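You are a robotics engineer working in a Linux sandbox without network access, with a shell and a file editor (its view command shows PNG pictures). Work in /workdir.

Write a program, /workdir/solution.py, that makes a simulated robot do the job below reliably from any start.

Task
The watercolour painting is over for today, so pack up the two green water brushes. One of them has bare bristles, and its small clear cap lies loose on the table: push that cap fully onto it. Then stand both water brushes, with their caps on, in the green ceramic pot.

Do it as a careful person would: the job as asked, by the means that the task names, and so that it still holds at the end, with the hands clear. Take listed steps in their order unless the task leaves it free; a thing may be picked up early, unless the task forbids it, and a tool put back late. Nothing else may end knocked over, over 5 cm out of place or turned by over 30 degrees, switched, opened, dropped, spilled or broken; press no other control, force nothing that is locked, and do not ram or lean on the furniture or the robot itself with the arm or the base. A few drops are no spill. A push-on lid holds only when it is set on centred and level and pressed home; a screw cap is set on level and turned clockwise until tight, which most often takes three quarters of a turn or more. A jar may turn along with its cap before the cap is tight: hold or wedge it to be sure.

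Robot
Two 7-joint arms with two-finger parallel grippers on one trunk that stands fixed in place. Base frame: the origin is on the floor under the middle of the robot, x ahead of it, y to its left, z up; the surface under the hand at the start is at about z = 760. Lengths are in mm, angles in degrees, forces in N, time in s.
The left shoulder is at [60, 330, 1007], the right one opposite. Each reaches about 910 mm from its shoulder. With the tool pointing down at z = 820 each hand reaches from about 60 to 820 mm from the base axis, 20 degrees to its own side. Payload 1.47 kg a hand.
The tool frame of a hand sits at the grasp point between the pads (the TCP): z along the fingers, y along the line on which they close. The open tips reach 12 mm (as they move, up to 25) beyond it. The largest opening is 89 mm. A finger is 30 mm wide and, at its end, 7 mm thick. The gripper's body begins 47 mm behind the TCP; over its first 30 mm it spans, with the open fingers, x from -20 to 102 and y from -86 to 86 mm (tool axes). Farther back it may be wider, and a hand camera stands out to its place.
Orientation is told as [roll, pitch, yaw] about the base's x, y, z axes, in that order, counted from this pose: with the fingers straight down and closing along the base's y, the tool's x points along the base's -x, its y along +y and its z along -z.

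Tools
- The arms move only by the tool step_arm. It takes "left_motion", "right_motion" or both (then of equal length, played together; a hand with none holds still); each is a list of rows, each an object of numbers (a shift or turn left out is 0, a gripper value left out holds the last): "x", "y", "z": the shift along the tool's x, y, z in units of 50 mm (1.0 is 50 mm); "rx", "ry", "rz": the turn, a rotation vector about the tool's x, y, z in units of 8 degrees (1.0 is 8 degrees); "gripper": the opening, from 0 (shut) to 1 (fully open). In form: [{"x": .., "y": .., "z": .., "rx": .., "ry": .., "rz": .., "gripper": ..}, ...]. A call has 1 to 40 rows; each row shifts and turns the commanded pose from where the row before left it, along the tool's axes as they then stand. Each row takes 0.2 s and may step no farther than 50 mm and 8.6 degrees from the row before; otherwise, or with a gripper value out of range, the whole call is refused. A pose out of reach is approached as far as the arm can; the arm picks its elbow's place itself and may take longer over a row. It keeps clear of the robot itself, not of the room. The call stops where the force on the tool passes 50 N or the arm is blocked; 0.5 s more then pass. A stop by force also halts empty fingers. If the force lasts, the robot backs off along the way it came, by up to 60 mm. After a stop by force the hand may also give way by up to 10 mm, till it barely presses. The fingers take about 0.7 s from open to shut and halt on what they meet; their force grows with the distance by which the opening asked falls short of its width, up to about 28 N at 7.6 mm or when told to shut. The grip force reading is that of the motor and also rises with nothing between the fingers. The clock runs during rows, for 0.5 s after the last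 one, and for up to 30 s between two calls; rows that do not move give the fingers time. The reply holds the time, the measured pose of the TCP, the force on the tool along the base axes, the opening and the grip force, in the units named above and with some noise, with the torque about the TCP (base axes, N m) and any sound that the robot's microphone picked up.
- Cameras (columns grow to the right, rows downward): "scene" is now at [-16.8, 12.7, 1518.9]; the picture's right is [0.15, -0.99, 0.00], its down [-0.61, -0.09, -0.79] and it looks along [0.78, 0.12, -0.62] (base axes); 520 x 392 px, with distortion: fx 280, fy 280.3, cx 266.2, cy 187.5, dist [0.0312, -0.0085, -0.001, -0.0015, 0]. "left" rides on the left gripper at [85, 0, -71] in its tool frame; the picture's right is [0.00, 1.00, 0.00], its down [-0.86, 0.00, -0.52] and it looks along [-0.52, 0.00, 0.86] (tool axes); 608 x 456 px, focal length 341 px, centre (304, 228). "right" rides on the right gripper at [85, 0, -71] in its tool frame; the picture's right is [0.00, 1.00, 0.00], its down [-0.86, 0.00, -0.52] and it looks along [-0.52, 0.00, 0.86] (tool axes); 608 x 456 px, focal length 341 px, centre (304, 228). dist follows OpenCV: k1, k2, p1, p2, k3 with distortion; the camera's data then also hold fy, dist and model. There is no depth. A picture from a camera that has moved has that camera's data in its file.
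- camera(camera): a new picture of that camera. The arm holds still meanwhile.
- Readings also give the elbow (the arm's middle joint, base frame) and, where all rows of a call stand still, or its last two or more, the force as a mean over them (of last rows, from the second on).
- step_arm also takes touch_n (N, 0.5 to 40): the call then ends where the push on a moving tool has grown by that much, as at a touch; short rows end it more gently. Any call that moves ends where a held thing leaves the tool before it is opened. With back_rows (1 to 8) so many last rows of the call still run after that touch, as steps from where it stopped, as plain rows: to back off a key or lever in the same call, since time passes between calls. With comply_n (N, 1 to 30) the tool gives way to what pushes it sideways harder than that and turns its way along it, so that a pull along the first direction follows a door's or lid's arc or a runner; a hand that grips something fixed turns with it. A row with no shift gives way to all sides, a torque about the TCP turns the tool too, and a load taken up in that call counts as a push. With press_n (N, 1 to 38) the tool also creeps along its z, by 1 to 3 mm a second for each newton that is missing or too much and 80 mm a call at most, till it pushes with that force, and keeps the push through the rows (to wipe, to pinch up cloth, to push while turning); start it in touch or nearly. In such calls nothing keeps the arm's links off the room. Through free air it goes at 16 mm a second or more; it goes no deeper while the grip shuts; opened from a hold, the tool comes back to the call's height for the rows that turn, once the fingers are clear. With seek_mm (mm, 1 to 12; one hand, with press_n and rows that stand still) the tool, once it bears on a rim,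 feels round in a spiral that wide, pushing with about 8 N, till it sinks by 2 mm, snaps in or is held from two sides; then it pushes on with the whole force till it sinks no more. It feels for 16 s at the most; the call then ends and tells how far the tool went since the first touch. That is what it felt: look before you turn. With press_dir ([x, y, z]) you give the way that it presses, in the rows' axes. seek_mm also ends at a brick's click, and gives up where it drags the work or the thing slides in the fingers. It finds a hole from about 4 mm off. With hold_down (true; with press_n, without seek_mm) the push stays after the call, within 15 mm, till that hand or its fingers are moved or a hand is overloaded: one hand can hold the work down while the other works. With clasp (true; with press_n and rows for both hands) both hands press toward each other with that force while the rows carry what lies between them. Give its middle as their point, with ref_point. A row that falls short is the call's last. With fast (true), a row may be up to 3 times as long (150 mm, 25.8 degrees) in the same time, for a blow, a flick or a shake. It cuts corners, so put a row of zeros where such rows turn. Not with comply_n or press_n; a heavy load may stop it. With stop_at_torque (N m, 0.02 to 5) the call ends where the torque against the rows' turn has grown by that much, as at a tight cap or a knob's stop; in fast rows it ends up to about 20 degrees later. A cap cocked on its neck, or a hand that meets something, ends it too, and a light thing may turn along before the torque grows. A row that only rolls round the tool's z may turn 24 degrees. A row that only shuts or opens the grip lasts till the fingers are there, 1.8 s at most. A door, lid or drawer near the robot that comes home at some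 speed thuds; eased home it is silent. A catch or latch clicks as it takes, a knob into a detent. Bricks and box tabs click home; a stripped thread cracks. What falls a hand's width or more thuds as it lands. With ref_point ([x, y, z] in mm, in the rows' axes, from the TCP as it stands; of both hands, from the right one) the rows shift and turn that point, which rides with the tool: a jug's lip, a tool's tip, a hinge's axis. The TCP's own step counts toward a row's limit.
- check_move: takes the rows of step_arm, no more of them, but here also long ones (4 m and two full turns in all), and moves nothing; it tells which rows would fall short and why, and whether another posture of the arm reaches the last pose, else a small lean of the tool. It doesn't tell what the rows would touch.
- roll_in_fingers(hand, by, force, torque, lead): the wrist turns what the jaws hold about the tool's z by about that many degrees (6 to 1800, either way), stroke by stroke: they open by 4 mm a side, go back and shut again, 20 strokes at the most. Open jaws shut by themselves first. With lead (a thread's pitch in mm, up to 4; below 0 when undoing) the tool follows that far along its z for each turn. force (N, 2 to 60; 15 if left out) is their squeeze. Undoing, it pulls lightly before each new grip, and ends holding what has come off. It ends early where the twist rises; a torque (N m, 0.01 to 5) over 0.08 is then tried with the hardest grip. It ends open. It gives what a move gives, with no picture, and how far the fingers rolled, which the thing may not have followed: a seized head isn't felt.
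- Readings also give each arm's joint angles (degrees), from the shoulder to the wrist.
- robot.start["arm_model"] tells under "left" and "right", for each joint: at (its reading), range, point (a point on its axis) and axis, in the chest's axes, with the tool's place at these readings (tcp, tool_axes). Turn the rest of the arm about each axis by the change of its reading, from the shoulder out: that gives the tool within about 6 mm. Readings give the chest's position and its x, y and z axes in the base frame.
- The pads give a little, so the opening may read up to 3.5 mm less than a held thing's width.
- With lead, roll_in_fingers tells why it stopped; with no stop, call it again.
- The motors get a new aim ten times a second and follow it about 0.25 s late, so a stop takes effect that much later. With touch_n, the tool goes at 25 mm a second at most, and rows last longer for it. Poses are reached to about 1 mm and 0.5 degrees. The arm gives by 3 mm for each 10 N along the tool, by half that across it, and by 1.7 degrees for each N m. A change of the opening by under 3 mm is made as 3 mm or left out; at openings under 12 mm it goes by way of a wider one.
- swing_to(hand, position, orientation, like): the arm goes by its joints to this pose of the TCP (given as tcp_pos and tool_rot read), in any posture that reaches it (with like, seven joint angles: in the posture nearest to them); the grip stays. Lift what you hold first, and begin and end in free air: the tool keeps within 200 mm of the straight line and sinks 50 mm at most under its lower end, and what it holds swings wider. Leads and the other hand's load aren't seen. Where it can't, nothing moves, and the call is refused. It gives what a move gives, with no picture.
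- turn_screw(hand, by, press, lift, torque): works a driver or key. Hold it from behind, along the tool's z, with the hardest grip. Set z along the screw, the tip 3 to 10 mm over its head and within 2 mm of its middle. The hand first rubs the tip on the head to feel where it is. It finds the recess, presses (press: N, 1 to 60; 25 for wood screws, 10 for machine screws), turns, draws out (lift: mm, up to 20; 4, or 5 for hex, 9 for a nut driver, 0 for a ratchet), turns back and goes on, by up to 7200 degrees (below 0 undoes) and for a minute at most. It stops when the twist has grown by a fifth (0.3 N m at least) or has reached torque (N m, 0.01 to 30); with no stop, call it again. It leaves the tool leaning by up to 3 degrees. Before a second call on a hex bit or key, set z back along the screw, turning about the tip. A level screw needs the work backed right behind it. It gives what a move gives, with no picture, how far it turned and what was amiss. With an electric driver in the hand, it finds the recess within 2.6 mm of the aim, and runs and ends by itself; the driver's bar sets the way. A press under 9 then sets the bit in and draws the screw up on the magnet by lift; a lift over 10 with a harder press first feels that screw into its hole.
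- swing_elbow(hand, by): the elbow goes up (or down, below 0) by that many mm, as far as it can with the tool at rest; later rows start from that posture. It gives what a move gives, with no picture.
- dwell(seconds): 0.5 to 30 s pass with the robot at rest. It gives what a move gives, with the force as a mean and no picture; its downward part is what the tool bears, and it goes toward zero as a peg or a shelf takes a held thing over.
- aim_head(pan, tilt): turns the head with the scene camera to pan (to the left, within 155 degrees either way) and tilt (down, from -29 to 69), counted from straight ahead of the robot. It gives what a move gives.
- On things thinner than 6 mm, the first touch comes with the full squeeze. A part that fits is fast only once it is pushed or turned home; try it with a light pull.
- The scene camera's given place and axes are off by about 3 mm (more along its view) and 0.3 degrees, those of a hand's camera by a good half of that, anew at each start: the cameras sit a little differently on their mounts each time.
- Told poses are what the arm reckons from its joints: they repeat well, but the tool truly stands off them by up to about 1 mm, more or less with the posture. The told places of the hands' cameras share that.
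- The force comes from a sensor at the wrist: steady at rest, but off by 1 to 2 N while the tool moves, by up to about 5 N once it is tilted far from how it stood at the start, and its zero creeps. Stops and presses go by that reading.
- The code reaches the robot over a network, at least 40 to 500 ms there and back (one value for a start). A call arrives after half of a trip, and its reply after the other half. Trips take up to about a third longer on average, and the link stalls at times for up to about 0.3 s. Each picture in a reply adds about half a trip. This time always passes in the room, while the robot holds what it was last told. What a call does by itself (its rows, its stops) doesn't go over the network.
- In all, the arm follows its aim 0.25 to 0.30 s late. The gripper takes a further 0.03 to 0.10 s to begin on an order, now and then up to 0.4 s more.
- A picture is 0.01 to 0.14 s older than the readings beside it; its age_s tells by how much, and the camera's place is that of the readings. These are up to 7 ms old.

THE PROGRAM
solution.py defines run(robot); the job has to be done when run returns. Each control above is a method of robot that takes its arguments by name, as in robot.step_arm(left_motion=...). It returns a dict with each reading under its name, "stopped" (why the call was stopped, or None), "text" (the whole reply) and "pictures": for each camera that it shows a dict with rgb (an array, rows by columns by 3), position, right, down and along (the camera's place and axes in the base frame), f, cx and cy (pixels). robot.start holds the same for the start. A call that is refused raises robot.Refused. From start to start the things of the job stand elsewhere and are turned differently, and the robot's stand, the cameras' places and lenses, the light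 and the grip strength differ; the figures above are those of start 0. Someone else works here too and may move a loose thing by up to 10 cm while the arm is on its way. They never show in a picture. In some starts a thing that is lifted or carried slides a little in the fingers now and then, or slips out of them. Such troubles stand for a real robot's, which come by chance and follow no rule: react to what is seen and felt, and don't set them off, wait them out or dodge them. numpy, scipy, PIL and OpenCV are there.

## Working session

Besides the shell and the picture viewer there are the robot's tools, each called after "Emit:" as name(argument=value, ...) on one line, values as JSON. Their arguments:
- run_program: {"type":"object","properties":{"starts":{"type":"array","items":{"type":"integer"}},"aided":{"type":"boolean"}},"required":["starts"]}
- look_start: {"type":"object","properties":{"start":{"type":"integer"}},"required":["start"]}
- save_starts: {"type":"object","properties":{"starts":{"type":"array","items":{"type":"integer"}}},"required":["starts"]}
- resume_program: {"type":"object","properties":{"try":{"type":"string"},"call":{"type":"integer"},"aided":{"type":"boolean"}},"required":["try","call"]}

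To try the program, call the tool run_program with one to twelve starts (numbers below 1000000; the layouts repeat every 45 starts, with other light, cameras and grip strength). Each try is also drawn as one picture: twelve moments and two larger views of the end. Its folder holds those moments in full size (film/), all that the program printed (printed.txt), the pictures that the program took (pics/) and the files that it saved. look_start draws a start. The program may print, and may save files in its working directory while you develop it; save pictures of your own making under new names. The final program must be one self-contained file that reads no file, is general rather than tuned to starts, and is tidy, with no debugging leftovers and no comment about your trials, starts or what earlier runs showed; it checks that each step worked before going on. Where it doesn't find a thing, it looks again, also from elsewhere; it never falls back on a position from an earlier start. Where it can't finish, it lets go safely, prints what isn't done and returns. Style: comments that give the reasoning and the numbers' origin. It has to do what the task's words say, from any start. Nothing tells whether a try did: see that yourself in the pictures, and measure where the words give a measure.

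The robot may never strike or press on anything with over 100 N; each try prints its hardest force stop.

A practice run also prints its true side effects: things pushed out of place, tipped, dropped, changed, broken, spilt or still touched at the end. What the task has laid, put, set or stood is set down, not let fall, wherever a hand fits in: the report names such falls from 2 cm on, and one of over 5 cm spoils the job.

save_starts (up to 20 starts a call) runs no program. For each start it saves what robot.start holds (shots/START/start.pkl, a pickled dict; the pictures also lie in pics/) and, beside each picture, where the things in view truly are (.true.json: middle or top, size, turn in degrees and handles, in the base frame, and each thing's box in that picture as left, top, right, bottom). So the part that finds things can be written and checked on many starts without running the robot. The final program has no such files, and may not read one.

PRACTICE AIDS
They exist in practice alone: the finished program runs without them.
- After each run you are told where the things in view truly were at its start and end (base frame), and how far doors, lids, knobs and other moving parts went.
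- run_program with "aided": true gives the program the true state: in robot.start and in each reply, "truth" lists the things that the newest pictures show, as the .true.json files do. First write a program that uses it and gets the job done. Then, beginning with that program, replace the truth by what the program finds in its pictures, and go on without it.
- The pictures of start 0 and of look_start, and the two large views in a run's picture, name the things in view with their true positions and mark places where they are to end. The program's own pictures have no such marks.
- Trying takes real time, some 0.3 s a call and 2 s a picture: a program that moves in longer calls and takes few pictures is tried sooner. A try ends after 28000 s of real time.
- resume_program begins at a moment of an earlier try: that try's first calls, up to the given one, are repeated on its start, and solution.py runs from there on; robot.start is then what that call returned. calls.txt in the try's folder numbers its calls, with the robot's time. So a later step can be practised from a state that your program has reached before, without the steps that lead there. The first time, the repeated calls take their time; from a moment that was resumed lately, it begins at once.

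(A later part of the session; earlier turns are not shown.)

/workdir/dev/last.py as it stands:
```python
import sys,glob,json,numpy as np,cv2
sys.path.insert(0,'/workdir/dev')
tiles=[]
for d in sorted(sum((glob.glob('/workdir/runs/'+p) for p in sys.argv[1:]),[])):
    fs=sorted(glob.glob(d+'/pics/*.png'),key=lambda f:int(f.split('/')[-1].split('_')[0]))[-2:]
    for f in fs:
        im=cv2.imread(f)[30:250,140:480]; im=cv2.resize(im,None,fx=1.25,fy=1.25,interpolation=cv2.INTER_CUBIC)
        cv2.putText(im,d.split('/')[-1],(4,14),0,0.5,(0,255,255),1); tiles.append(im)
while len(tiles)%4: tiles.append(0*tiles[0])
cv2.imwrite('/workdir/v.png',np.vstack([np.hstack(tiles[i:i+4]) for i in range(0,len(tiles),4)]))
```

View /workdir/v.png

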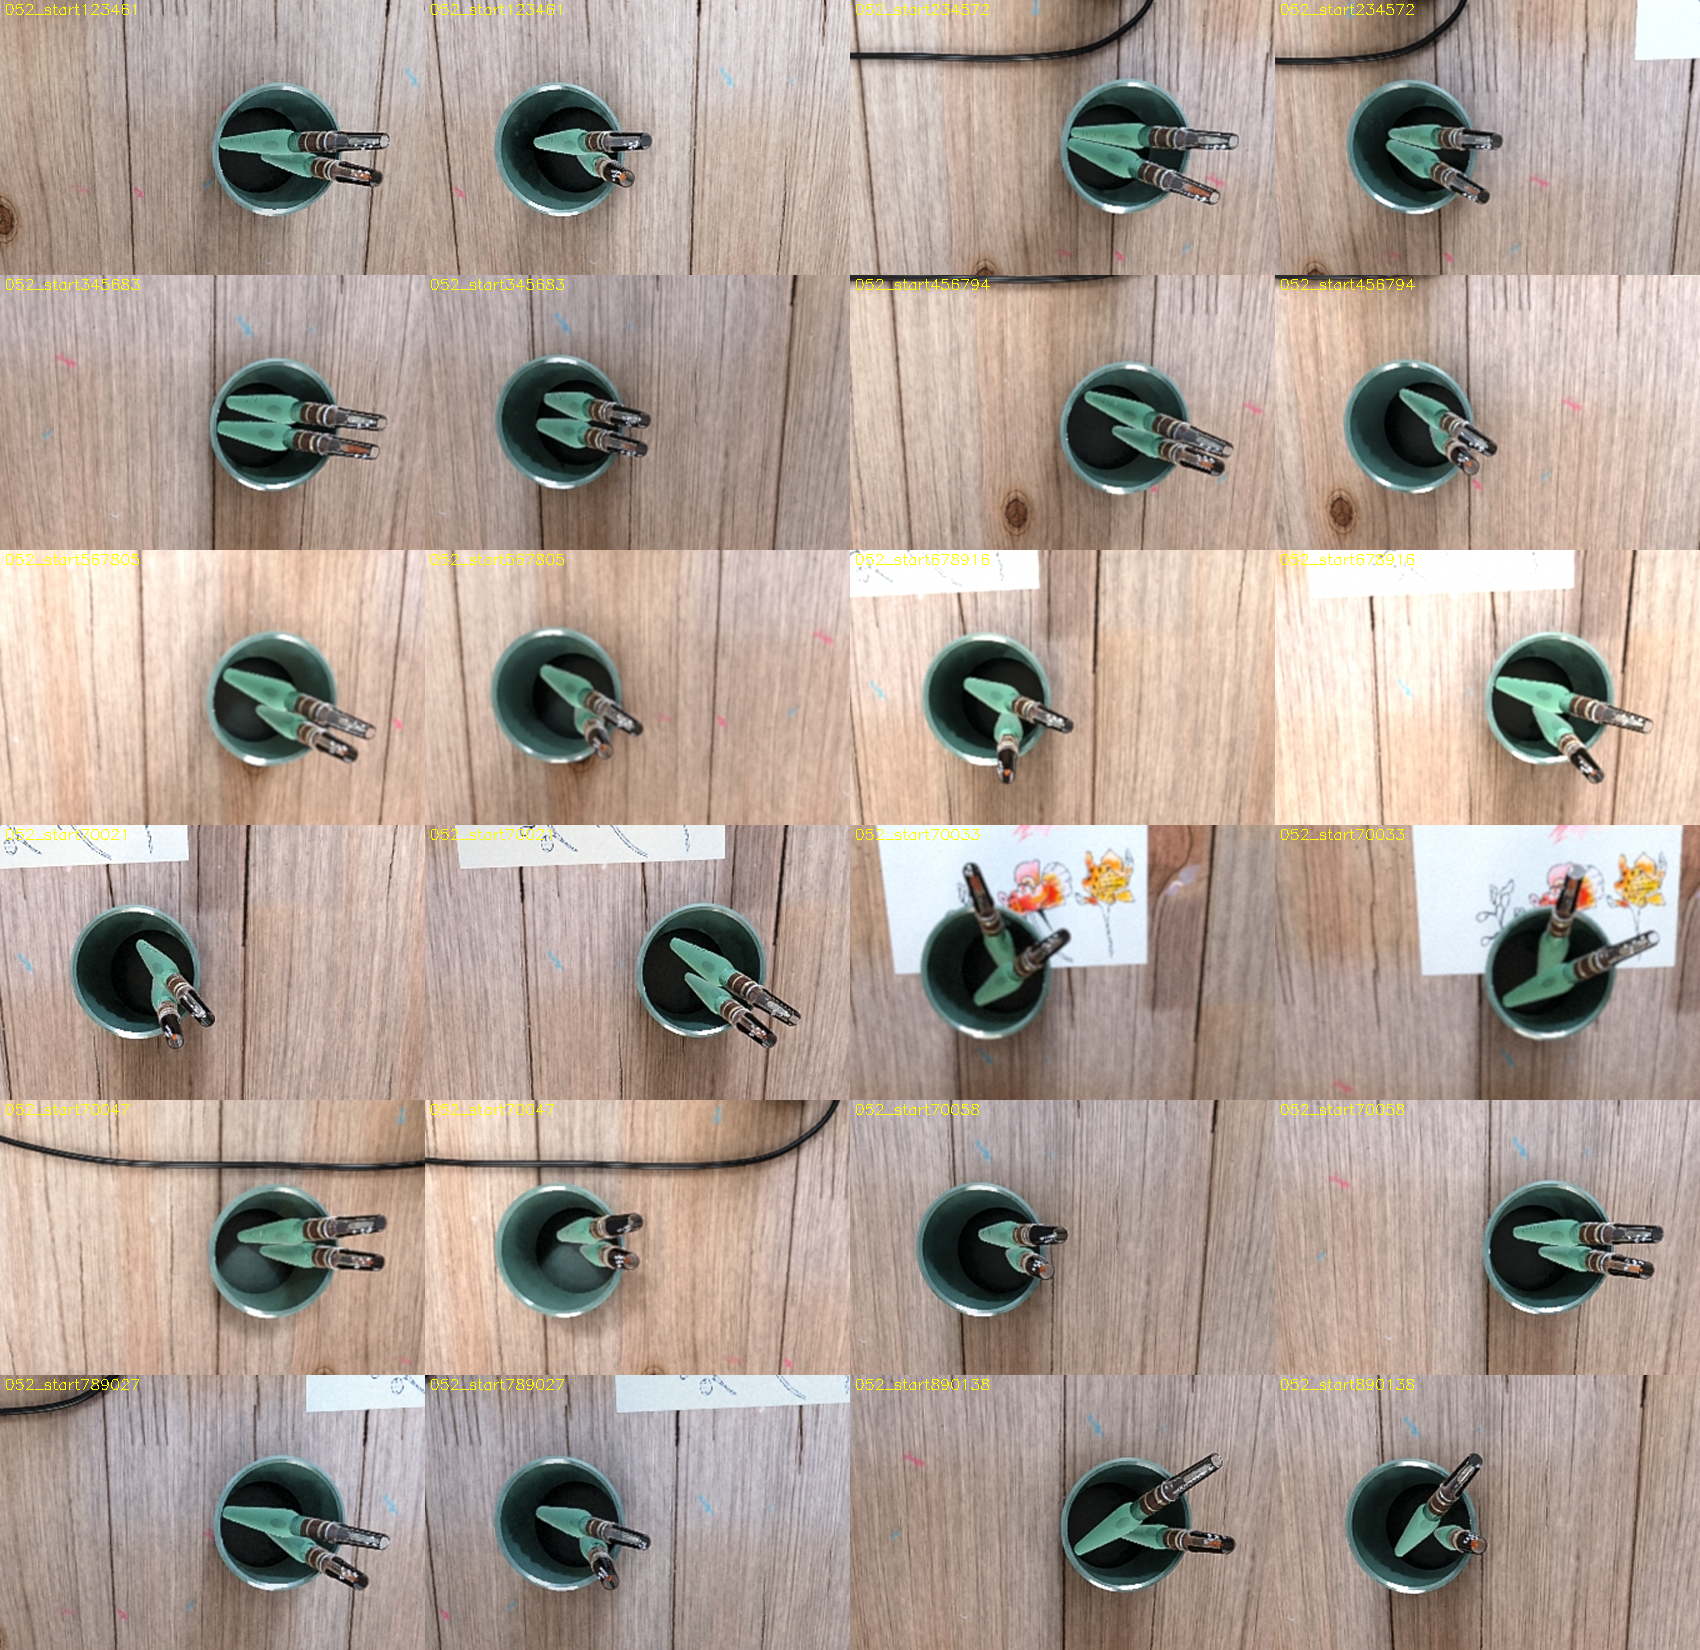

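Emit:
run_program(starts=[90003,135006,180012,225023,270028,315030,360033,405036,450007,495014,540021,585022])

```text
start 90003: the program ran to its end; ended at 434 s after 277 calls; force stops 0; side effects: none; picture: runs/053_start90003/film.png
truly, at the start (base frame, mm): painting water brush middle [602.0, -132.0, 768.0], turned -179.0 degrees; brush pot top [391.0, 206.0, 767.0], turned -25.0 degrees; spare water brush middle [655.0, 247.0, 768.0], turned -79.0 degrees; brush pot middle [391.0, 206.0, 810.0], turned -25.0 degrees; black gesso jar lid middle [619.0, 320.0, 814.0], turned 5.0 degrees; stamped watercolour card middle [617.0, 41.0, 760.0], its own corners [[534.0, 137.0, 760.0], [543.0, -81.0, 760.0], [672.0, -75.0, 760.0], [744.0, 146.0, 760.0]], 100% lying open; spare water brush cap middle [596.0, 235.0, 771.0], turned -79.0 degrees; black gesso jar middle [619.0, 320.0, 789.0], turned 5.0 degrees; upper clip handle middle [662.0, 285.0, 770.0], turned to -0.0 degrees (shut 0.0, open 24.0); wide letter clip middle [665.0, 281.0, 764.0], turned -142.0 degrees; quarter sheet of kitchen paper middle [675.0, -295.0, 760.0], its own corners [[613.0, -248.0, 760.0], [628.0, -357.0, 760.0], [737.0, -342.0, 760.0], [722.0, -233.0, 760.0]], 100% lying open; heat tool switch middle [669.0, 425.0, 804.0], slid to 0.0 (shut 0.0, open 8.0); black disc magnet middle [779.0, -137.0, 770.0], turned -98.0 degrees; black disc magnet middle [778.0, -157.0, 770.0], turned -84.0 degrees; black disc magnet middle [780.0, -175.0, 770.0], turned -87.0 degrees; black disc magnet middle [797.0, -137.0, 770.0], turned -70.0 degrees
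truly, at the end (base frame, mm): painting water brush middle [411.0, 191.0, 837.0], turned 29.0 degrees; brush pot top [391.0, 206.0, 767.0], turned -25.0 degrees; spare water brush middle [395.0, 181.0, 840.0], turned -1.0 degrees; flat gesso brush middle [609.0, 584.0, 765.0], turned -2.0 degrees; black ink pad lid middle [610.0, -670.0, 774.0], turned -94.0 degrees; heat tool cord middle [645.0, 590.0, 767.0]; black ink pad middle [610.0, -670.0, 767.0], turned -94.0 degrees; white art board middle [610.0, -450.0, 761.0], turned -3.0 degrees; heat tool middle [672.0, 461.0, 782.0], turned 86.0 degrees; black gesso jar lid middle [619.0, 320.0, 814.0], turned 5.0 degrees; black gesso jar middle [619.0, 320.0, 789.0], turned 5.0 degrees; painting water brush cap middle [412.0, 169.0, 893.0], turned 86.0 degrees; peony rubber stamp middle [790.0, -525.0, 771.0], turned -95.0 degrees; brush pot middle [391.0, 206.0, 810.0], turned -25.0 degrees; tulip rubber stamp middle [785.0, -635.0, 771.0], turned -87.0 degrees; spare water brush cap middle [397.0, 166.0, 898.0], turned -1.0 degrees
truly, parts that move: upper clip handle turns from 0 (shut) to 24 (open) degrees: -0 at the start, -0 to -0 on the way, -0 at the end; heat tool switch slides from 0 (shut) to 8 (open) mm: 0 at the start, 0 to 0 on the way, 0 at the end; journal cover turns from 0 (shut) to 189 (open) degrees: -0 at the start, -0 to -0 on the way, -0 at the end
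Trying again: the left arm was stopped: stopped in row 21 (left hand): the held thing left the tool; the commanded pose is now the measured one.

start 135006: the program ran to its end; ended at 8880 s after 7636 calls; force stops 0; side effects: none; picture: runs/053_start135006/film.png
truly, at the start (base frame, mm): painting water brush middle [652.0, -182.0, 768.0], turned -179.0 degrees; spare water brush middle [705.0, 197.0, 768.0], turned -79.0 degrees; brush pot middle [451.0, 119.0, 810.0], turned 34.0 degrees; black gesso jar lid middle [669.0, 270.0, 814.0], turned 5.0 degrees; spare water brush cap middle [646.0, 185.0, 771.0], turned -79.0 degrees; black gesso jar middle [669.0, 270.0, 789.0], turned 5.0 degrees; white art board middle [660.0, -500.0, 761.0], turned -3.0 degrees; upper clip handle middle [712.0, 235.0, 770.0], turned to -0.0 degrees (shut 0.0, open 24.0); wide letter clip middle [715.0, 231.0, 764.0], turned -142.0 degrees; black ink pad lid middle [660.0, -720.0, 774.0], turned -94.0 degrees; heat tool switch middle [719.0, 375.0, 804.0], slid to 0.0 (shut 0.0, open 8.0); black ink pad middle [660.0, -720.0, 767.0], turned -94.0 degrees
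truly, at the end (base frame, mm): painting water brush middle [425.0, 266.0, 768.0], turned 45.0 degrees; spare water brush middle [705.0, 197.0, 768.0], turned -79.0 degrees; flat gesso brush middle [659.0, 534.0, 765.0], turned -1.0 degrees; white art board middle [662.0, -514.0, 761.0], turned -3.0 degrees; heat tool cord middle [695.0, 540.0, 767.0]; black ink pad lid middle [660.0, -720.0, 774.0], turned -94.0 degrees; black ink pad middle [660.0, -720.0, 767.0], turned -94.0 degrees; heat tool middle [722.0, 411.0, 782.0], turned 86.0 degrees; black gesso jar lid middle [669.0, 270.0, 814.0], turned 5.0 degrees; quarter sheet of kitchen paper middle [725.0, -345.0, 760.0], its own corners [[663.0, -298.0, 760.0], [678.0, -407.0, 760.0], [787.0, -392.0, 760.0], [772.0, -283.0, 760.0]], 100% lying open; black gesso jar middle [669.0, 270.0, 789.0], turned 5.0 degrees; peony rubber stamp middle [840.0, -575.0, 771.0], turned -95.0 degrees; sprig rubber stamp middle [830.0, -470.0, 771.0], turned -86.0 degrees
truly, parts that move: upper clip handle turns from 0 (shut) to 24 (open) degrees: -0 at the start, -0 to -0 on the way, -0 at the end; heat tool switch slides from 0 (shut) to 8 (open) mm: 0 at the start, 0 to 0 on the way, 0 at the end; journal cover turns from 0 (shut) to 189 (open) degrees: -0 at the start, -0 to -0 on the way, -0 at the end
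Trying again: the left arm was stopped: stopped in row 7 (left hand): the held thing left the tool; the commanded pose is now the measured one.
Trying again: the fingers did not close on the cap.
Trying again: a finger met something 6 mm above the table.
Trying again: the fingers did not close on the cap.
Trying again: the fingers did not close on the cap.
Trying again: the fingers did not close on the cap.
Trying again: the fingers did not close on the cap.
Trying again: the fingers did not close on the cap.
Trying again: the fingers did not close on the cap.
Trying again: the cap is not at [674. 112.].
Trying again: the fingers did not close on the cap.
Trying again: the fingers did not close on the cap.
Trying again: the fingers did not close on the cap.
Trying again: the fingers did not close on the cap.
Trying again: the fingers did not close on the cap.
Trying again: the fingers did not close on the cap.
Trying again: the fingers did not close on the cap.
Trying again: the fingers did not close on the cap.
Trying again: the fingers did not close on the cap.
Trying again: the fingers did not close on the cap.
Trying again: the fingers did not close on the cap.
Trying again: the cap is not at [ 721. -379.].
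Trying again: the fingers did not close on the cap.
Giving up: too many steps went wrong.
Not done: the cap is not known to be fully on its brush.
Not done: only 0 of the 2 water brushes are known to stand in the pot.

start 180012: the program ran to its end; ended at 444 s after 239 calls; force stops 0; side effects: none; picture: runs/053_start180012/film.png
truly, at the start (base frame, mm): painting water brush middle [702.0, -132.0, 768.0], turned -179.0 degrees; spare water brush middle [755.0, 247.0, 768.0], turned -79.0 degrees; brush pot middle [429.0, 124.0, 810.0], turned 52.0 degrees; black gesso jar lid middle [719.0, 320.0, 814.0], turned 5.0 degrees; spare water brush cap middle [696.0, 235.0, 771.0], turned -79.0 degrees; black gesso jar middle [719.0, 320.0, 789.0], turned 5.0 degrees; upper clip handle middle [762.0, 285.0, 770.0], turned to -0.0 degrees (shut 0.0, open 24.0); wide letter clip middle [765.0, 281.0, 764.0], turned -142.0 degrees
truly, at the end (base frame, mm): painting water brush middle [420.0, 99.0, 840.0], turned -43.0 degrees; spare water brush middle [435.0, 114.0, 831.0], turned 48.0 degrees; flat gesso brush middle [709.0, 584.0, 765.0], turned -2.0 degrees; black ink pad lid middle [710.0, -670.0, 774.0], turned -94.0 degrees; black ink pad middle [710.0, -670.0, 767.0], turned -94.0 degrees; white art board middle [710.0, -450.0, 761.0], turned -3.0 degrees; heat tool cord middle [745.0, 590.0, 767.0]; heat tool middle [772.0, 461.0, 782.0], turned 86.0 degrees; black gesso jar lid middle [719.0, 320.0, 814.0], turned 5.0 degrees; black gesso jar middle [719.0, 320.0, 789.0], turned 5.0 degrees
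truly, parts that move: upper clip handle turns from 0 (shut) to 24 (open) degrees: -0 at the start, -0 to -0 on the way, -0 at the end; journal cover turns from 0 (shut) to 189 (open) degrees: -0 at the start, -0 to -0 on the way, -0 at the end; heat tool switch slides from 0 (shut) to 8 (open) mm: 0 at the start, 0 to 0 on the way, 0 at the end

start 225023: the program ran to its end; ended at 507 s after 361 calls; force stops 0; side effects: none; picture: runs/053_start225023/film.png
truly, at the start (base frame, mm): painting water brush middle [652.0, -232.0, 768.0], turned -179.0 degrees; spare water brush middle [705.0, 147.0, 768.0], turned -79.0 degrees; brush pot middle [409.0, 98.0, 810.0], turned 144.0 degrees; black ink pad lid middle [660.0, -770.0, 774.0], turned -94.0 degrees; black ink pad middle [660.0, -770.0, 767.0], turned -94.0 degrees; white art board middle [660.0, -550.0, 761.0], turned -3.0 degrees; black gesso jar lid middle [669.0, 220.0, 814.0], turned 5.0 degrees; black gesso jar middle [669.0, 220.0, 789.0], turned 5.0 degrees; spare water brush cap middle [646.0, 135.0, 771.0], turned -79.0 degrees; heat tool switch middle [719.0, 325.0, 804.0], slid to 0.0 (shut 0.0, open 8.0); upper clip handle middle [712.0, 185.0, 770.0], turned to -0.0 degrees (shut 0.0, open 24.0); wide letter clip middle [715.0, 181.0, 764.0], turned -142.0 degrees; heat tool middle [722.0, 361.0, 782.0], turned 86.0 degrees; quarter sheet of kitchen paper middle [725.0, -395.0, 760.0], its own corners [[663.0, -348.0, 760.0], [678.0, -457.0, 760.0], [787.0, -442.0, 760.0], [772.0, -333.0, 760.0]], 100% lying open; peony rubber stamp middle [840.0, -625.0, 771.0], turned -95.0 degrees; tulip rubber stamp middle [835.0, -735.0, 771.0], turned -87.0 degrees
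truly, at the end (base frame, mm): painting water brush middle [399.0, 72.0, 841.0], turned -146.0 degrees; spare water brush middle [415.0, 88.0, 831.0], turned 55.0 degrees; white art board middle [660.0, -550.0, 761.0], turned -3.0 degrees; flat gesso brush middle [659.0, 484.0, 765.0], turned -2.0 degrees; heat tool cord middle [695.0, 490.0, 767.0]; black ink pad lid middle [660.0, -770.0, 774.0], turned -94.0 degrees; black ink pad middle [660.0, -770.0, 767.0], turned -94.0 degrees; quarter sheet of kitchen paper middle [728.0, -395.0, 760.0], its own corners [[666.0, -348.0, 760.0], [681.0, -457.0, 760.0], [790.0, -442.0, 760.0], [775.0, -333.0, 760.0]], 100% lying open; heat tool middle [722.0, 361.0, 782.0], turned 86.0 degrees; black gesso jar lid middle [669.0, 220.0, 814.0], turned 5.0 degrees; sprig rubber stamp middle [830.0, -520.0, 771.0], turned -86.0 degrees
truly, parts that move: heat tool switch slides from 0 (shut) to 8 (open) mm: 0 at the start, 0 to 0 on the way, 0 at the end; upper clip handle turns from 0 (shut) to 24 (open) degrees: -0 at the start, -0 to -0 on the way, -0 at the end; journal cover turns from 0 (shut) to 189 (open) degrees: -0 at the start, -0 to -0 on the way, -0 at the end
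Trying again: the left arm was stopped: stopped in row 2 (left hand): the held thing left the tool; the commanded pose is now the measured one.

start 270028: the program ran to its end; ended at 454 s after 280 calls; force stops 0; side effects: none; picture: runs/053_start270028/film.png
truly, at the start (base frame, mm): painting water brush middle [702.0, -132.0, 768.0], turned -179.0 degrees; spare water brush middle [755.0, 247.0, 768.0], turned -79.0 degrees; quarter sheet of kitchen paper middle [775.0, -295.0, 760.0], its own corners [[713.0, -248.0, 760.0], [728.0, -357.0, 760.0], [837.0, -342.0, 760.0], [822.0, -233.0, 760.0]], 100% lying open; brush pot middle [621.0, 93.0, 810.0], turned 20.0 degrees; white art board middle [710.0, -450.0, 761.0], turned -3.0 degrees; stamped watercolour card middle [718.0, 41.0, 760.0], its own corners [[635.0, 137.0, 760.0], [643.0, -81.0, 760.0], [771.0, -75.0, 760.0], [844.0, 146.0, 760.0]], 100% lying open; black disc magnet middle [880.0, -175.0, 770.0], turned -87.0 degrees; black disc magnet middle [878.0, -157.0, 770.0], turned -84.0 degrees; black disc magnet middle [879.0, -137.0, 770.0], turned -98.0 degrees; black gesso jar lid middle [719.0, 320.0, 814.0], turned 5.0 degrees; rinse water jar middle [900.0, -285.0, 807.0], turned -90.0 degrees; black disc magnet middle [898.0, -172.0, 770.0], turned -85.0 degrees; black disc magnet middle [896.0, -154.0, 770.0], turned -102.0 degrees; black disc magnet middle [897.0, -137.0, 770.0], turned -70.0 degrees; spare water brush cap middle [696.0, 235.0, 771.0], turned -79.0 degrees; pink steel magnet plate middle [908.0, -159.0, 763.0], turned -89.0 degrees
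truly, at the end (base frame, mm): painting water brush middle [605.0, 84.0, 834.0], turned -57.0 degrees; brush pot top [623.0, 93.0, 767.0], turned 20.0 degrees; spare water brush middle [618.0, 69.0, 839.0], turned -20.0 degrees; flat gesso brush middle [709.0, 584.0, 765.0], turned -2.0 degrees; black ink pad lid middle [710.0, -670.0, 774.0], turned -94.0 degrees; black ink pad middle [710.0, -670.0, 767.0], turned -94.0 degrees; white art board middle [710.0, -450.0, 761.0], turned -3.0 degrees; heat tool cord middle [745.0, 590.0, 767.0]; heat tool middle [772.0, 461.0, 782.0], turned 86.0 degrees; black gesso jar lid middle [719.0, 320.0, 814.0], turned 5.0 degrees; black gesso jar middle [719.0, 320.0, 789.0], turned 5.0 degrees
truly, parts that move: upper clip handle turns from 0 (shut) to 24 (open) degrees: -0 at the start, -0 to -0 on the way, -0 at the end; journal cover turns from 0 (shut) to 189 (open) degrees: -0 at the start, -0 to -0 on the way, -0 at the end; heat tool switch slides from 0 (shut) to 8 (open) mm: 0 at the start, 0 to 0 on the way, 0 at the end
Trying again: the capped brush has slipped out.

start 315030: the program ran to its end; ended at 473 s after 327 calls; force stops 0; side effects: none; picture: runs/053_start315030/film.png
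truly, at the start (base frame, mm): painting water brush middle [652.0, -132.0, 768.0], turned -179.0 degrees; spare water brush middle [705.0, 247.0, 768.0], turned -79.0 degrees; black ink pad lid middle [660.0, -670.0, 774.0], turned -94.0 degrees; black ink pad middle [660.0, -670.0, 767.0], turned -94.0 degrees; brush pot middle [516.0, -5.0, 810.0], turned -153.0 degrees; black gesso jar lid middle [669.0, 320.0, 814.0], turned 5.0 degrees; spare water brush cap middle [646.0, 235.0, 771.0], turned -79.0 degrees; white art board middle [660.0, -450.0, 761.0], turned -3.0 degrees; black gesso jar middle [669.0, 320.0, 789.0], turned 5.0 degrees; upper clip handle middle [712.0, 285.0, 770.0], turned to -0.0 degrees (shut 0.0, open 24.0); wide letter clip middle [715.0, 281.0, 764.0], turned -142.0 degrees; stamped watercolour card middle [667.0, 41.0, 760.0], its own corners [[584.0, 137.0, 760.0], [593.0, -81.0, 760.0], [722.0, -75.0, 760.0], [794.0, 146.0, 760.0]], 100% lying open; painting water brush cap middle [750.0, 230.0, 765.0], turned -112.0 degrees; tulip rubber stamp middle [835.0, -635.0, 771.0], turned -87.0 degrees
truly, at the end (base frame, mm): spare water brush middle [513.0, -20.0, 832.0], turned -29.0 degrees; flat gesso brush middle [659.0, 584.0, 765.0], turned -2.0 degrees; black ink pad lid middle [660.0, -670.0, 774.0], turned -94.0 degrees; black ink pad middle [660.0, -670.0, 767.0], turned -94.0 degrees; white art board middle [660.0, -450.0, 761.0], turned -3.0 degrees; heat tool cord middle [695.0, 590.0, 767.0]; heat tool middle [722.0, 461.0, 782.0], turned 86.0 degrees; black gesso jar lid middle [669.0, 320.0, 814.0], turned 5.0 degrees; black gesso jar middle [669.0, 320.0, 789.0], turned 5.0 degrees; upper clip handle middle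 [712.0, 285.0, 770.0], turned to -0.0 degrees (shut 0.0, open 24.0); quarter sheet of kitchen paper middle [725.0, -295.0, 760.0], its own corners [[663.0, -248.0, 760.0], [678.0, -357.0, 760.0], [787.0, -342.0, 760.0], [772.0, -233.0, 760.0]], 100% lying open; peony rubber stamp middle [840.0, -525.0, 771.0], turned -95.0 degrees; tulip rubber stamp middle [835.0, -635.0, 771.0], turned -87.0 degrees
truly, parts that move: upper clip handle turns from 0 (shut) to 24 (open) degrees: -0 at the start, -0 to -0 on the way, -0 at the end; heat tool switch slides from 0 (shut) to 8 (open) mm: 0 at the start, 0 to 0 on the way, 0 at the end; journal cover turns from 0 (shut) to 189 (open) degrees: -0 at the start, -0 to -0 on the way, -0 at the end
Trying again: the cap has shifted in the fingers.

start 360033: the program ran to its end; ended at 706 s after 395 calls; force stops 0; side effects: none; picture: runs/053_start360033/film.png
truly, at the start (base frame, mm): painting water brush middle [652.0, -182.0, 768.0], turned -179.0 degrees; spare water brush middle [705.0, 197.0, 768.0], turned -79.0 degrees; brush pot middle [554.0, 41.0, 810.0], turned 104.0 degrees; stamped watercolour card middle [667.0, -9.0, 760.0], its own corners [[584.0, 87.0, 760.0], [593.0, -131.0, 760.0], [722.0, -125.0, 760.0], [794.0, 96.0, 760.0]], 100% lying open; black gesso jar lid middle [669.0, 270.0, 814.0], turned 5.0 degrees; spare water brush cap middle [646.0, 185.0, 771.0], turned -79.0 degrees; black gesso jar middle [669.0, 270.0, 789.0], turned 5.0 degrees; quarter sheet of kitchen paper middle [725.0, -345.0, 760.0], its own corners [[663.0, -298.0, 760.0], [678.0, -407.0, 760.0], [787.0, -392.0, 760.0], [772.0, -283.0, 760.0]], 100% lying open; upper clip handle middle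 [712.0, 235.0, 770.0], turned to -0.0 degrees (shut 0.0, open 24.0); wide letter clip middle [715.0, 231.0, 764.0], turned -142.0 degrees; black disc magnet middle [829.0, -187.0, 770.0], turned -98.0 degrees; black disc magnet middle [828.0, -207.0, 770.0], turned -84.0 degrees; black disc magnet middle [830.0, -225.0, 770.0], turned -87.0 degrees; painting water brush cap middle [750.0, 180.0, 765.0], turned -112.0 degrees; black disc magnet middle [846.0, -204.0, 770.0], turned -102.0 degrees; black disc magnet middle [847.0, -187.0, 770.0], turned -70.0 degrees
truly, at the end (base frame, mm): painting water brush middle [538.0, 22.0, 840.0], turned -118.0 degrees; spare water brush middle [557.0, 29.0, 832.0], turned 17.0 degrees; flat gesso brush middle [659.0, 534.0, 765.0], turned -2.0 degrees; white art board middle [660.0, -500.0, 761.0], turned -3.0 degrees; heat tool cord middle [695.0, 540.0, 767.0]; black ink pad lid middle [660.0, -720.0, 774.0], turned -94.0 degrees; black ink pad middle [660.0, -720.0, 767.0], turned -94.0 degrees; heat tool middle [722.0, 411.0, 782.0], turned 86.0 degrees; black gesso jar lid middle [669.0, 270.0, 814.0], turned 5.0 degrees; quarter sheet of kitchen paper middle [725.0, -345.0, 760.0], its own corners [[663.0, -298.0, 760.0], [678.0, -407.0, 760.0], [787.0, -392.0, 760.0], [772.0, -283.0, 760.0]], 100% lying open; black gesso jar middle [669.0, 270.0, 789.0], turned 5.0 degrees; sprig rubber stamp middle [830.0, -470.0, 771.0], turned -86.0 degrees; peony rubber stamp middle [840.0, -575.0, 771.0], turned -95.0 degrees
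truly, parts that move: upper clip handle turns from 0 (shut) to 24 (open) degrees: -0 at the start, -0 to -0 on the way, -0 at the end; heat tool switch slides from 0 (shut) to 8 (open) mm: 0 at the start, 0 to 0 on the way, 0 at the end; journal cover turns from 0 (shut) to 189 (open) degrees: -0 at the start, -0 to -0 on the way, -0 at the end
Trying again: the left arm was stopped: stopped in row 7 (right hand): the held thing left the tool; the commanded pose is now the measured one.
Trying again: the right arm was stopped: stopped in row 5 (right hand): the held thing left the tool; the commanded pose is now the measured one.

start 405036: the program ran to its end; ended at 516 s after 340 calls; force stops 0; side effects: none; picture: runs/053_start405036/film.png
truly, at the start (base frame, mm): painting water brush middle [652.0, -132.0, 768.0], turned -179.0 degrees; brush pot top [407.0, -63.0, 767.0], turned 85.0 degrees; spare water brush middle [705.0, 247.0, 768.0], turned -79.0 degrees; brush pot middle [407.0, -63.0, 810.0], turned 85.0 degrees; spare water brush cap middle [646.0, 235.0, 771.0], turned -79.0 degrees; black gesso jar lid middle [669.0, 320.0, 814.0], turned 5.0 degrees; black gesso jar middle [669.0, 320.0, 789.0], turned 5.0 degrees; stamped watercolour card middle [667.0, 41.0, 760.0], its own corners [[584.0, 137.0, 760.0], [593.0, -81.0, 760.0], [722.0, -75.0, 760.0], [794.0, 146.0, 760.0]], 100% lying open; upper clip handle middle [712.0, 285.0, 770.0], turned to -0.0 degrees (shut 0.0, open 24.0); quarter sheet of kitchen paper middle [725.0, -295.0, 760.0], its own corners [[663.0, -248.0, 760.0], [678.0, -357.0, 760.0], [787.0, -342.0, 760.0], [772.0, -233.0, 760.0]], 100% lying open; wide letter clip middle [715.0,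 281.0, 764.0], turned -142.0 degrees; painting water brush cap middle [750.0, 230.0, 765.0], turned -112.0 degrees; white art board middle [660.0, -450.0, 761.0], turned -3.0 degrees
truly, at the end (base frame, mm): painting water brush middle [400.0, -38.0, 840.0], turned -10.0 degrees; spare water brush middle [413.0, -55.0, 831.0], turned 146.0 degrees; flat gesso brush middle [659.0, 584.0, 765.0], turned -2.0 degrees; black ink pad lid middle [660.0, -670.0, 774.0], turned -94.0 degrees; black ink pad middle [660.0, -670.0, 767.0], turned -94.0 degrees; white art board middle [660.0, -450.0, 761.0], turned -3.0 degrees; heat tool cord middle [695.0, 590.0, 767.0]; heat tool middle [722.0, 461.0, 782.0], turned 86.0 degrees; black gesso jar lid middle [669.0, 320.0, 814.0], turned 5.0 degrees; black gesso jar middle [669.0, 320.0, 789.0], turned 5.0 degrees; upper clip handle middle [713.0, 284.0, 770.0], turned to -0.0 degrees (shut 0.0, open 24.0); quarter sheet of kitchen paper middle [725.0, -295.0, 760.0], its own corners [[663.0, -248.0, 760.0], [678.0, -357.0, 760.0], [787.0, -342.0, 760.0], [772.0, -233.0, 760.0]], 100% lying open; peony rubber stamp middle [840.0, -525.0, 771.0], turned -95.0 degrees; tulip rubber stamp middle [835.0, -635.0, 771.0], turned -87.0 degrees
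truly, parts that move: upper clip handle turns from 0 (shut) to 24 (open) degrees: -0 at the start, -0 to -0 on the way, -0 at the end; heat tool switch slides from 0 (shut) to 8 (open) mm: 0 at the start, 0 to 0 on the way, 0 at the end; journal cover turns from 0 (shut) to 189 (open) degrees: -0 at the start, -0 to -0 on the way, -0 at the end
Trying again: the capped brush has slipped out.
Trying again: the left arm was stopped: stopped in row 2 (left hand): the held thing left the tool; the commanded pose is now the measured one.

start 450007: the program ran to its end; ended at 385 s after 233 calls; force stops 0; side effects: none; picture: runs/053_start450007/film.png
truly, at the start (base frame, mm): painting water brush middle [652.0, -182.0, 768.0], turned -179.0 degrees; brush pot top [332.0, 180.0, 767.0], turned -97.0 degrees; spare water brush middle [705.0, 197.0, 768.0], turned -79.0 degrees; brush pot middle [332.0, 180.0, 810.0], turned -97.0 degrees; stamped watercolour card middle [667.0, -9.0, 760.0], its own corners [[584.0, 87.0, 760.0], [593.0, -131.0, 760.0], [722.0, -125.0, 760.0], [794.0, 96.0, 760.0]], 100% lying open; black gesso jar lid middle [669.0, 270.0, 814.0], turned 5.0 degrees; spare water brush cap middle [646.0, 185.0, 771.0], turned -79.0 degrees; black gesso jar middle [669.0, 270.0, 789.0], turned 5.0 degrees; upper clip handle middle [712.0, 235.0, 770.0], turned to -0.0 degrees (shut 0.0, open 24.0); wide letter clip middle [715.0, 231.0, 764.0], turned -142.0 degrees; heat tool switch middle [719.0, 375.0, 804.0], slid to 0.0 (shut 0.0, open 8.0)
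truly, at the end (base frame, mm): painting water brush middle [337.0, 154.0, 840.0], turned -142.0 degrees; brush pot top [332.0, 180.0, 767.0], turned -97.0 degrees; spare water brush middle [352.0, 166.0, 838.0], turned -4.0 degrees; flat gesso brush middle [659.0, 534.0, 765.0], turned -2.0 degrees; white art board middle [660.0, -500.0, 761.0], turned -3.0 degrees; heat tool cord middle [695.0, 540.0, 767.0]; black ink pad lid middle [660.0, -720.0, 774.0], turned -94.0 degrees; black ink pad middle [660.0, -720.0, 767.0], turned -94.0 degrees; heat tool middle [722.0, 411.0, 782.0], turned 86.0 degrees; black gesso jar lid middle [669.0, 270.0, 814.0], turned 5.0 degrees; black gesso jar middle [669.0, 270.0, 789.0], turned 5.0 degrees; quarter sheet of kitchen paper middle [725.0, -345.0, 760.0], its own corners [[663.0, -298.0, 760.0], [678.0, -407.0, 760.0], [787.0, -392.0, 760.0], [772.0, -283.0, 760.0]], 100% lying open; spare water brush cap middle [355.0, 145.0, 894.0], turned -4.0 degrees; brush pot middle [332.0, 180.0, 810.0], turned -97.0 degrees; painting water brush cap middle [343.0, 142.0, 898.0], turned -71.0 degrees; peony rubber stamp middle [840.0, -575.0, 771.0], turned -95.0 degrees
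truly, parts that move: upper clip handle turns from 0 (shut) to 24 (open) degrees: -0 at the start, -0 to -0 on the way, -0 at the end; heat tool switch slides from 0 (shut) to 8 (open) mm: 0 at the start, 0 to 0 on the way, 0 at the end; journal cover turns from 0 (shut) to 189 (open) degrees: -0 at the start, -0 to -0 on the way, -0 at the end

start 495014: the program ran to its end; ended at 410 s after 234 calls; force stops 0; side effects: none; picture: runs/053_start495014/film.png
truly, at the start (base frame, mm): painting water brush middle [602.0, -232.0, 768.0], turned -179.0 degrees; spare water brush middle [655.0, 147.0, 768.0], turned -79.0 degrees; brush pot middle [345.0, 256.0, 810.0], turned -14.0 degrees; black gesso jar lid middle [619.0, 220.0, 814.0], turned 5.0 degrees; black gesso jar middle [619.0, 220.0, 789.0], turned 5.0 degrees; spare water brush cap middle [596.0, 135.0, 771.0], turned -79.0 degrees; heat tool switch middle [669.0, 325.0, 804.0], slid to 0.0 (shut 0.0, open 8.0); upper clip handle middle [662.0, 185.0, 770.0], turned to -0.0 degrees (shut 0.0, open 24.0); wide letter clip middle [665.0, 181.0, 764.0], turned -142.0 degrees; heat tool middle [671.0, 361.0, 782.0], turned 86.0 degrees; painting water brush cap middle [700.0, 130.0, 765.0], turned -112.0 degrees; matte medium cap middle [794.0, 169.0, 863.0], turned -38.0 degrees; flat gesso brush middle [609.0, 484.0, 765.0], turned -2.0 degrees; heat tool cord middle [645.0, 490.0, 767.0]; matte medium bottle middle [794.0, 169.0, 814.0], turned -38.0 degrees; stamped watercolour card middle [617.0, -58.0, 760.0], its own corners [[534.0, 37.0, 760.0], [543.0, -180.0, 760.0], [672.0, -174.0, 760.0], [744.0, 46.0, 760.0]], 100% lying open
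truly, at the end (base frame, mm): painting water brush middle [342.0, 231.0, 840.0], turned -98.0 degrees; brush pot top [345.0, 256.0, 767.0], turned -14.0 degrees; spare water brush middle [356.0, 247.0, 831.0], turned 8.0 degrees; white art board middle [610.0, -550.0, 761.0], turned -3.0 degrees; flat gesso brush middle [609.0, 484.0, 765.0], turned -2.0 degrees; heat tool cord middle [645.0, 490.0, 767.0]; black ink pad lid middle [610.0, -770.0, 774.0], turned -94.0 degrees; black ink pad middle [610.0, -770.0, 767.0], turned -94.0 degrees; quarter sheet of kitchen paper middle [675.0, -395.0, 760.0], its own corners [[613.0, -348.0, 760.0], [628.0, -457.0, 760.0], [737.0, -442.0, 760.0], [722.0, -333.0, 760.0]], 100% lying open; heat tool middle [671.0, 361.0, 782.0], turned 86.0 degrees; painting water brush cap middle [341.0, 216.0, 898.0], turned -12.0 degrees; brush pot middle [345.0, 256.0, 810.0], turned -14.0 degrees; spare water brush cap middle [358.0, 214.0, 882.0], turned 8.0 degrees; sprig rubber stamp middle [780.0, -520.0, 771.0], turned -86.0 degrees; peony rubber stamp middle [790.0, -625.0, 771.0], turned -95.0 degrees; black gesso jar lid middle [619.0, 220.0, 814.0], turned 5.0 degrees
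truly, parts that move: heat tool switch slides from 0 (shut) to 8 (open) mm: 0 at the start, 0 to 0 on the way, 0 at the end; upper clip handle turns from 0 (shut) to 24 (open) degrees: -0 at the start, -0 to -0 on the way, -0 at the end; journal cover turns from 0 (shut) to 189 (open) degrees: -0 at the start, -0 to -0 on the way, -0 at the end

start 540021: the program ran to its end; ended at 632 s after 301 calls; force stops 0; side effects: none; picture: runs/053_start540021/film.png
truly, at the start (base frame, mm): painting water brush middle [702.0, -232.0, 768.0], turned -179.0 degrees; brush pot top [520.0, -218.0, 767.0], turned -178.0 degrees; spare water brush middle [755.0, 147.0, 768.0], turned -79.0 degrees; brush pot middle [520.0, -218.0, 810.0], turned -178.0 degrees; spare water brush cap middle [696.0, 135.0, 771.0], turned -79.0 degrees; black gesso jar lid middle [719.0, 220.0, 814.0], turned 5.0 degrees; stamped watercolour card middle [717.0, -59.0, 760.0], its own corners [[634.0, 37.0, 760.0], [643.0, -181.0, 760.0], [772.0, -175.0, 760.0], [844.0, 46.0, 760.0]], 100% lying open; black gesso jar middle [719.0, 220.0, 789.0], turned 5.0 degrees; quarter sheet of kitchen paper middle [775.0, -395.0, 760.0], its own corners [[713.0, -348.0, 760.0], [728.0, -457.0, 760.0], [837.0, -442.0, 760.0], [822.0, -333.0, 760.0]], 100% lying open; upper clip handle middle [762.0, 185.0, 770.0], turned to -0.0 degrees (shut 0.0, open 24.0); wide letter clip middle [765.0, 181.0, 764.0], turned -142.0 degrees; black disc magnet middle [878.0, -257.0, 770.0], turned -84.0 degrees; black disc magnet middle [879.0, -237.0, 770.0], turned -98.0 degrees; black disc magnet middle [880.0, -275.0, 770.0], turned -87.0 degrees; white art board middle [710.0, -550.0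, 761.0], turned -3.0 degrees; painting water brush cap middle [800.0, 130.0, 765.0], turned -112.0 degrees
truly, at the end (base frame, mm): painting water brush middle [500.0, -234.0, 840.0], turned -105.0 degrees; brush pot top [520.0, -218.0, 767.0], turned -178.0 degrees; spare water brush middle [510.0, -216.0, 831.0], turned -154.0 degrees; painting water brush cap middle [489.0, -243.0, 899.0], turned -12.0 degrees; white art board middle [710.0, -550.0, 761.0], turned -3.0 degrees; flat gesso brush middle [709.0, 484.0, 765.0], turned -2.0 degrees; spare water brush cap middle [477.0, -213.0, 880.0], turned -155.0 degrees; heat tool cord middle [745.0, 490.0, 767.0]; brush pot middle [520.0, -218.0, 810.0], turned -178.0 degrees; black ink pad lid middle [710.0, -770.0, 774.0], turned -94.0 degrees; black ink pad middle [710.0, -770.0, 767.0], turned -94.0 degrees; quarter sheet of kitchen paper middle [775.0, -395.0, 760.0], its own corners [[713.0, -348.0, 760.0], [728.0, -457.0, 760.0], [837.0, -442.0, 760.0], [822.0, -333.0, 760.0]], 100% lying open; heat tool middle [772.0, 361.0, 782.0], turned 86.0 degrees
truly, parts that move: upper clip handle turns from 0 (shut) to 24 (open) degrees: -0 at the start, -0 to -0 on the way, -0 at the end; journal cover turns from 0 (shut) to 189 (open) degrees: -0 at the start, -0 to -0 on the way, -0 at the end; heat tool switch slides from 0 (shut) to 8 (open) mm: 0 at the start, 0 to 0 on the way, 0 at the end
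Trying again: the left arm did not get where it should.

start 585022: the program ran to its end; ended at 377 s after 233 calls; force stops 0; side effects: none; picture: runs/053_start585022/film.png
truly, at the start (base frame, mm): painting water brush middle [652.0, -132.0, 768.0], turned -179.0 degrees; spare water brush middle [705.0, 247.0, 768.0], turned -79.0 degrees; black gesso jar lid middle [669.0, 320.0, 814.0], turned 5.0 degrees; brush pot middle [328.0, 218.0, 810.0], turned -132.0 degrees; black gesso jar middle [669.0, 320.0, 789.0], turned 5.0 degrees; spare water brush cap middle [646.0, 235.0, 771.0], turned -79.0 degrees; heat tool switch middle [719.0, 425.0, 804.0], slid to 0.0 (shut 0.0, open 8.0); upper clip handle middle [712.0, 285.0, 770.0], turned to -0.0 degrees (shut 0.0, open 24.0); wide letter clip middle [715.0, 281.0, 764.0], turned -142.0 degrees; heat tool middle [721.0, 461.0, 782.0], turned 86.0 degrees; painting water brush cap middle [750.0, 230.0, 765.0], turned -112.0 degrees; matte medium cap middle [844.0, 269.0, 863.0], turned -38.0 degrees; white art board middle [660.0, -450.0, 761.0], turned -3.0 degrees; black ink pad lid middle [660.0, -670.0, 774.0], turned -94.0 degrees; stamped watercolour card middle [667.0, 42.0, 760.0], its own corners [[584.0, 137.0, 760.0], [593.0, -80.0, 760.0], [722.0, -74.0, 760.0], [794.0, 146.0, 760.0]], 100% lying open; matte medium bottle middle [844.0, 269.0, 814.0], turned -38.0 degrees
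truly, at the end (base frame, mm): painting water brush middle [326.0, 193.0, 840.0], turned -103.0 degrees; brush pot top [328.0, 218.0, 767.0], turned -132.0 degrees; spare water brush middle [339.0, 209.0, 832.0], turned 76.0 degrees; flat gesso brush middle [659.0, 584.0, 765.0], turned -2.0 degrees; black ink pad lid middle [660.0, -670.0, 774.0], turned -94.0 degrees; black ink pad middle [660.0, -670.0, 767.0], turned -94.0 degrees; white art board middle [660.0, -450.0, 761.0], turned -3.0 degrees; heat tool cord middle [695.0, 590.0, 767.0]; heat tool middle [721.0, 461.0, 782.0], turned 86.0 degrees; black gesso jar lid middle [669.0, 320.0, 814.0], turned 5.0 degrees; black gesso jar middle [669.0, 320.0, 789.0], turned 5.0 degrees; brush pot middle [328.0, 218.0, 810.0], turned -132.0 degrees; spare water brush cap middle [341.0, 176.0, 882.0], turned 76.0 degrees; painting water brush cap middle [323.0, 178.0, 898.0], turned -23.0 degrees; upper clip handle middle [712.0, 285.0, 770.0], turned to -0.0 degrees (shut 0.0, open 24.0); quarter sheet of kitchen paper middle [725.0, -295.0, 760.0], its own corners [[663.0, -248.0, 760.0], [678.0, -357.0, 760.0], [787.0, -342.0, 760.0], [772.0, -233.0, 760.0]], 100% lying open
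truly, parts that move: heat tool switch slides from 0 (shut) to 8 (open) mm: 0 at the start, 0 to 0 on the way, 0 at the end; upper clip handle turns from 0 (shut) to 24 (open) degrees: -0 at the start, -0 to -0 on the way, -0 at the end; journal cover turns from 0 (shut) to 189 (open) degrees: -0 at the start, -0 to -0 on the way, -0 at the end
```

```bash
cd /workdir && python3 dev/last.py '053*' && python3 - <<'E'
import cv2
im=cv2.imread('/workdir/v.png'); cv2.imwrite('/workdir/v.png',cv2.resize(im,None,fx=0.8,fy=0.8,interpolation=cv2.INTER_AREA))
E
R=runs/053_start135006; ls $R/pics | grep png | sort -n | head -60 | tr '\n' ' '; echo; ls $R/pics | grep -c png; du -sh $R; df -h /workdir | tail -1; grep camera $R/calls.txt | head -45 | awk '{printf "%s@%s ", $1,$2}'
```

```text
000_left.png 000_right.png 000_scene.png 004_left.png 007_left.png 010_left.png 014_left.png 017_left.png 020_left.png 025_right.png 028_right.png 031_right.png 035_right.png 038_right.png 041_right.png 045_left.png 048_left.png 052_right.png 055_right.png 060_left.png 064_left.png 072_left.png 089_left.png 092_left.png 096_left.png 099_left.png 103_left.png 106_left.png 110_left.png 113_left.png 117_right.png 120_right.png 124_right.png 130_right.png 133_right.png 136_right.png 140_right.png 143_right.png 147_right.png 150_right.png 153_right.png 157_right.png 160_left.png 163_left.png 167_right.png 170_right.png 173_left.png 176_left.png 180_right.png 183_right.png 187_left.png 190_left.png 193_right.png 196_right.png 200_left.png 203_left.png 206_right.png 209_right.png 213_right.png 216_right.png 
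2360
928M	runs/053_start135006
/dev/vda        252G   11G   71G  14% /
3@6.2 6@8.3 9@10.8 12@12.6 15@15.2 18@17.3 21@28.0 24@29.8 27@32.3 30@34.0 33@36.6 36@38.6 39@45.6 42@47.7 45@52.4 48@54.1 52@63.0 55@66.5 62@74.1 76@94.9 79@96.7 82@101.6 85@103.3 88@108.8 91@110.5 94@116.4 97@118.5 100@124.7 103@126.4 106@131.4 111@136.8 114@141.8 117@143.5 120@148.7 123@150.4 126@155.8 129@158.0 132@163.1 135@165.2 138@170.1 141@171.9 144@176.1 147@178.3 150@182.8 153@184.9 
```

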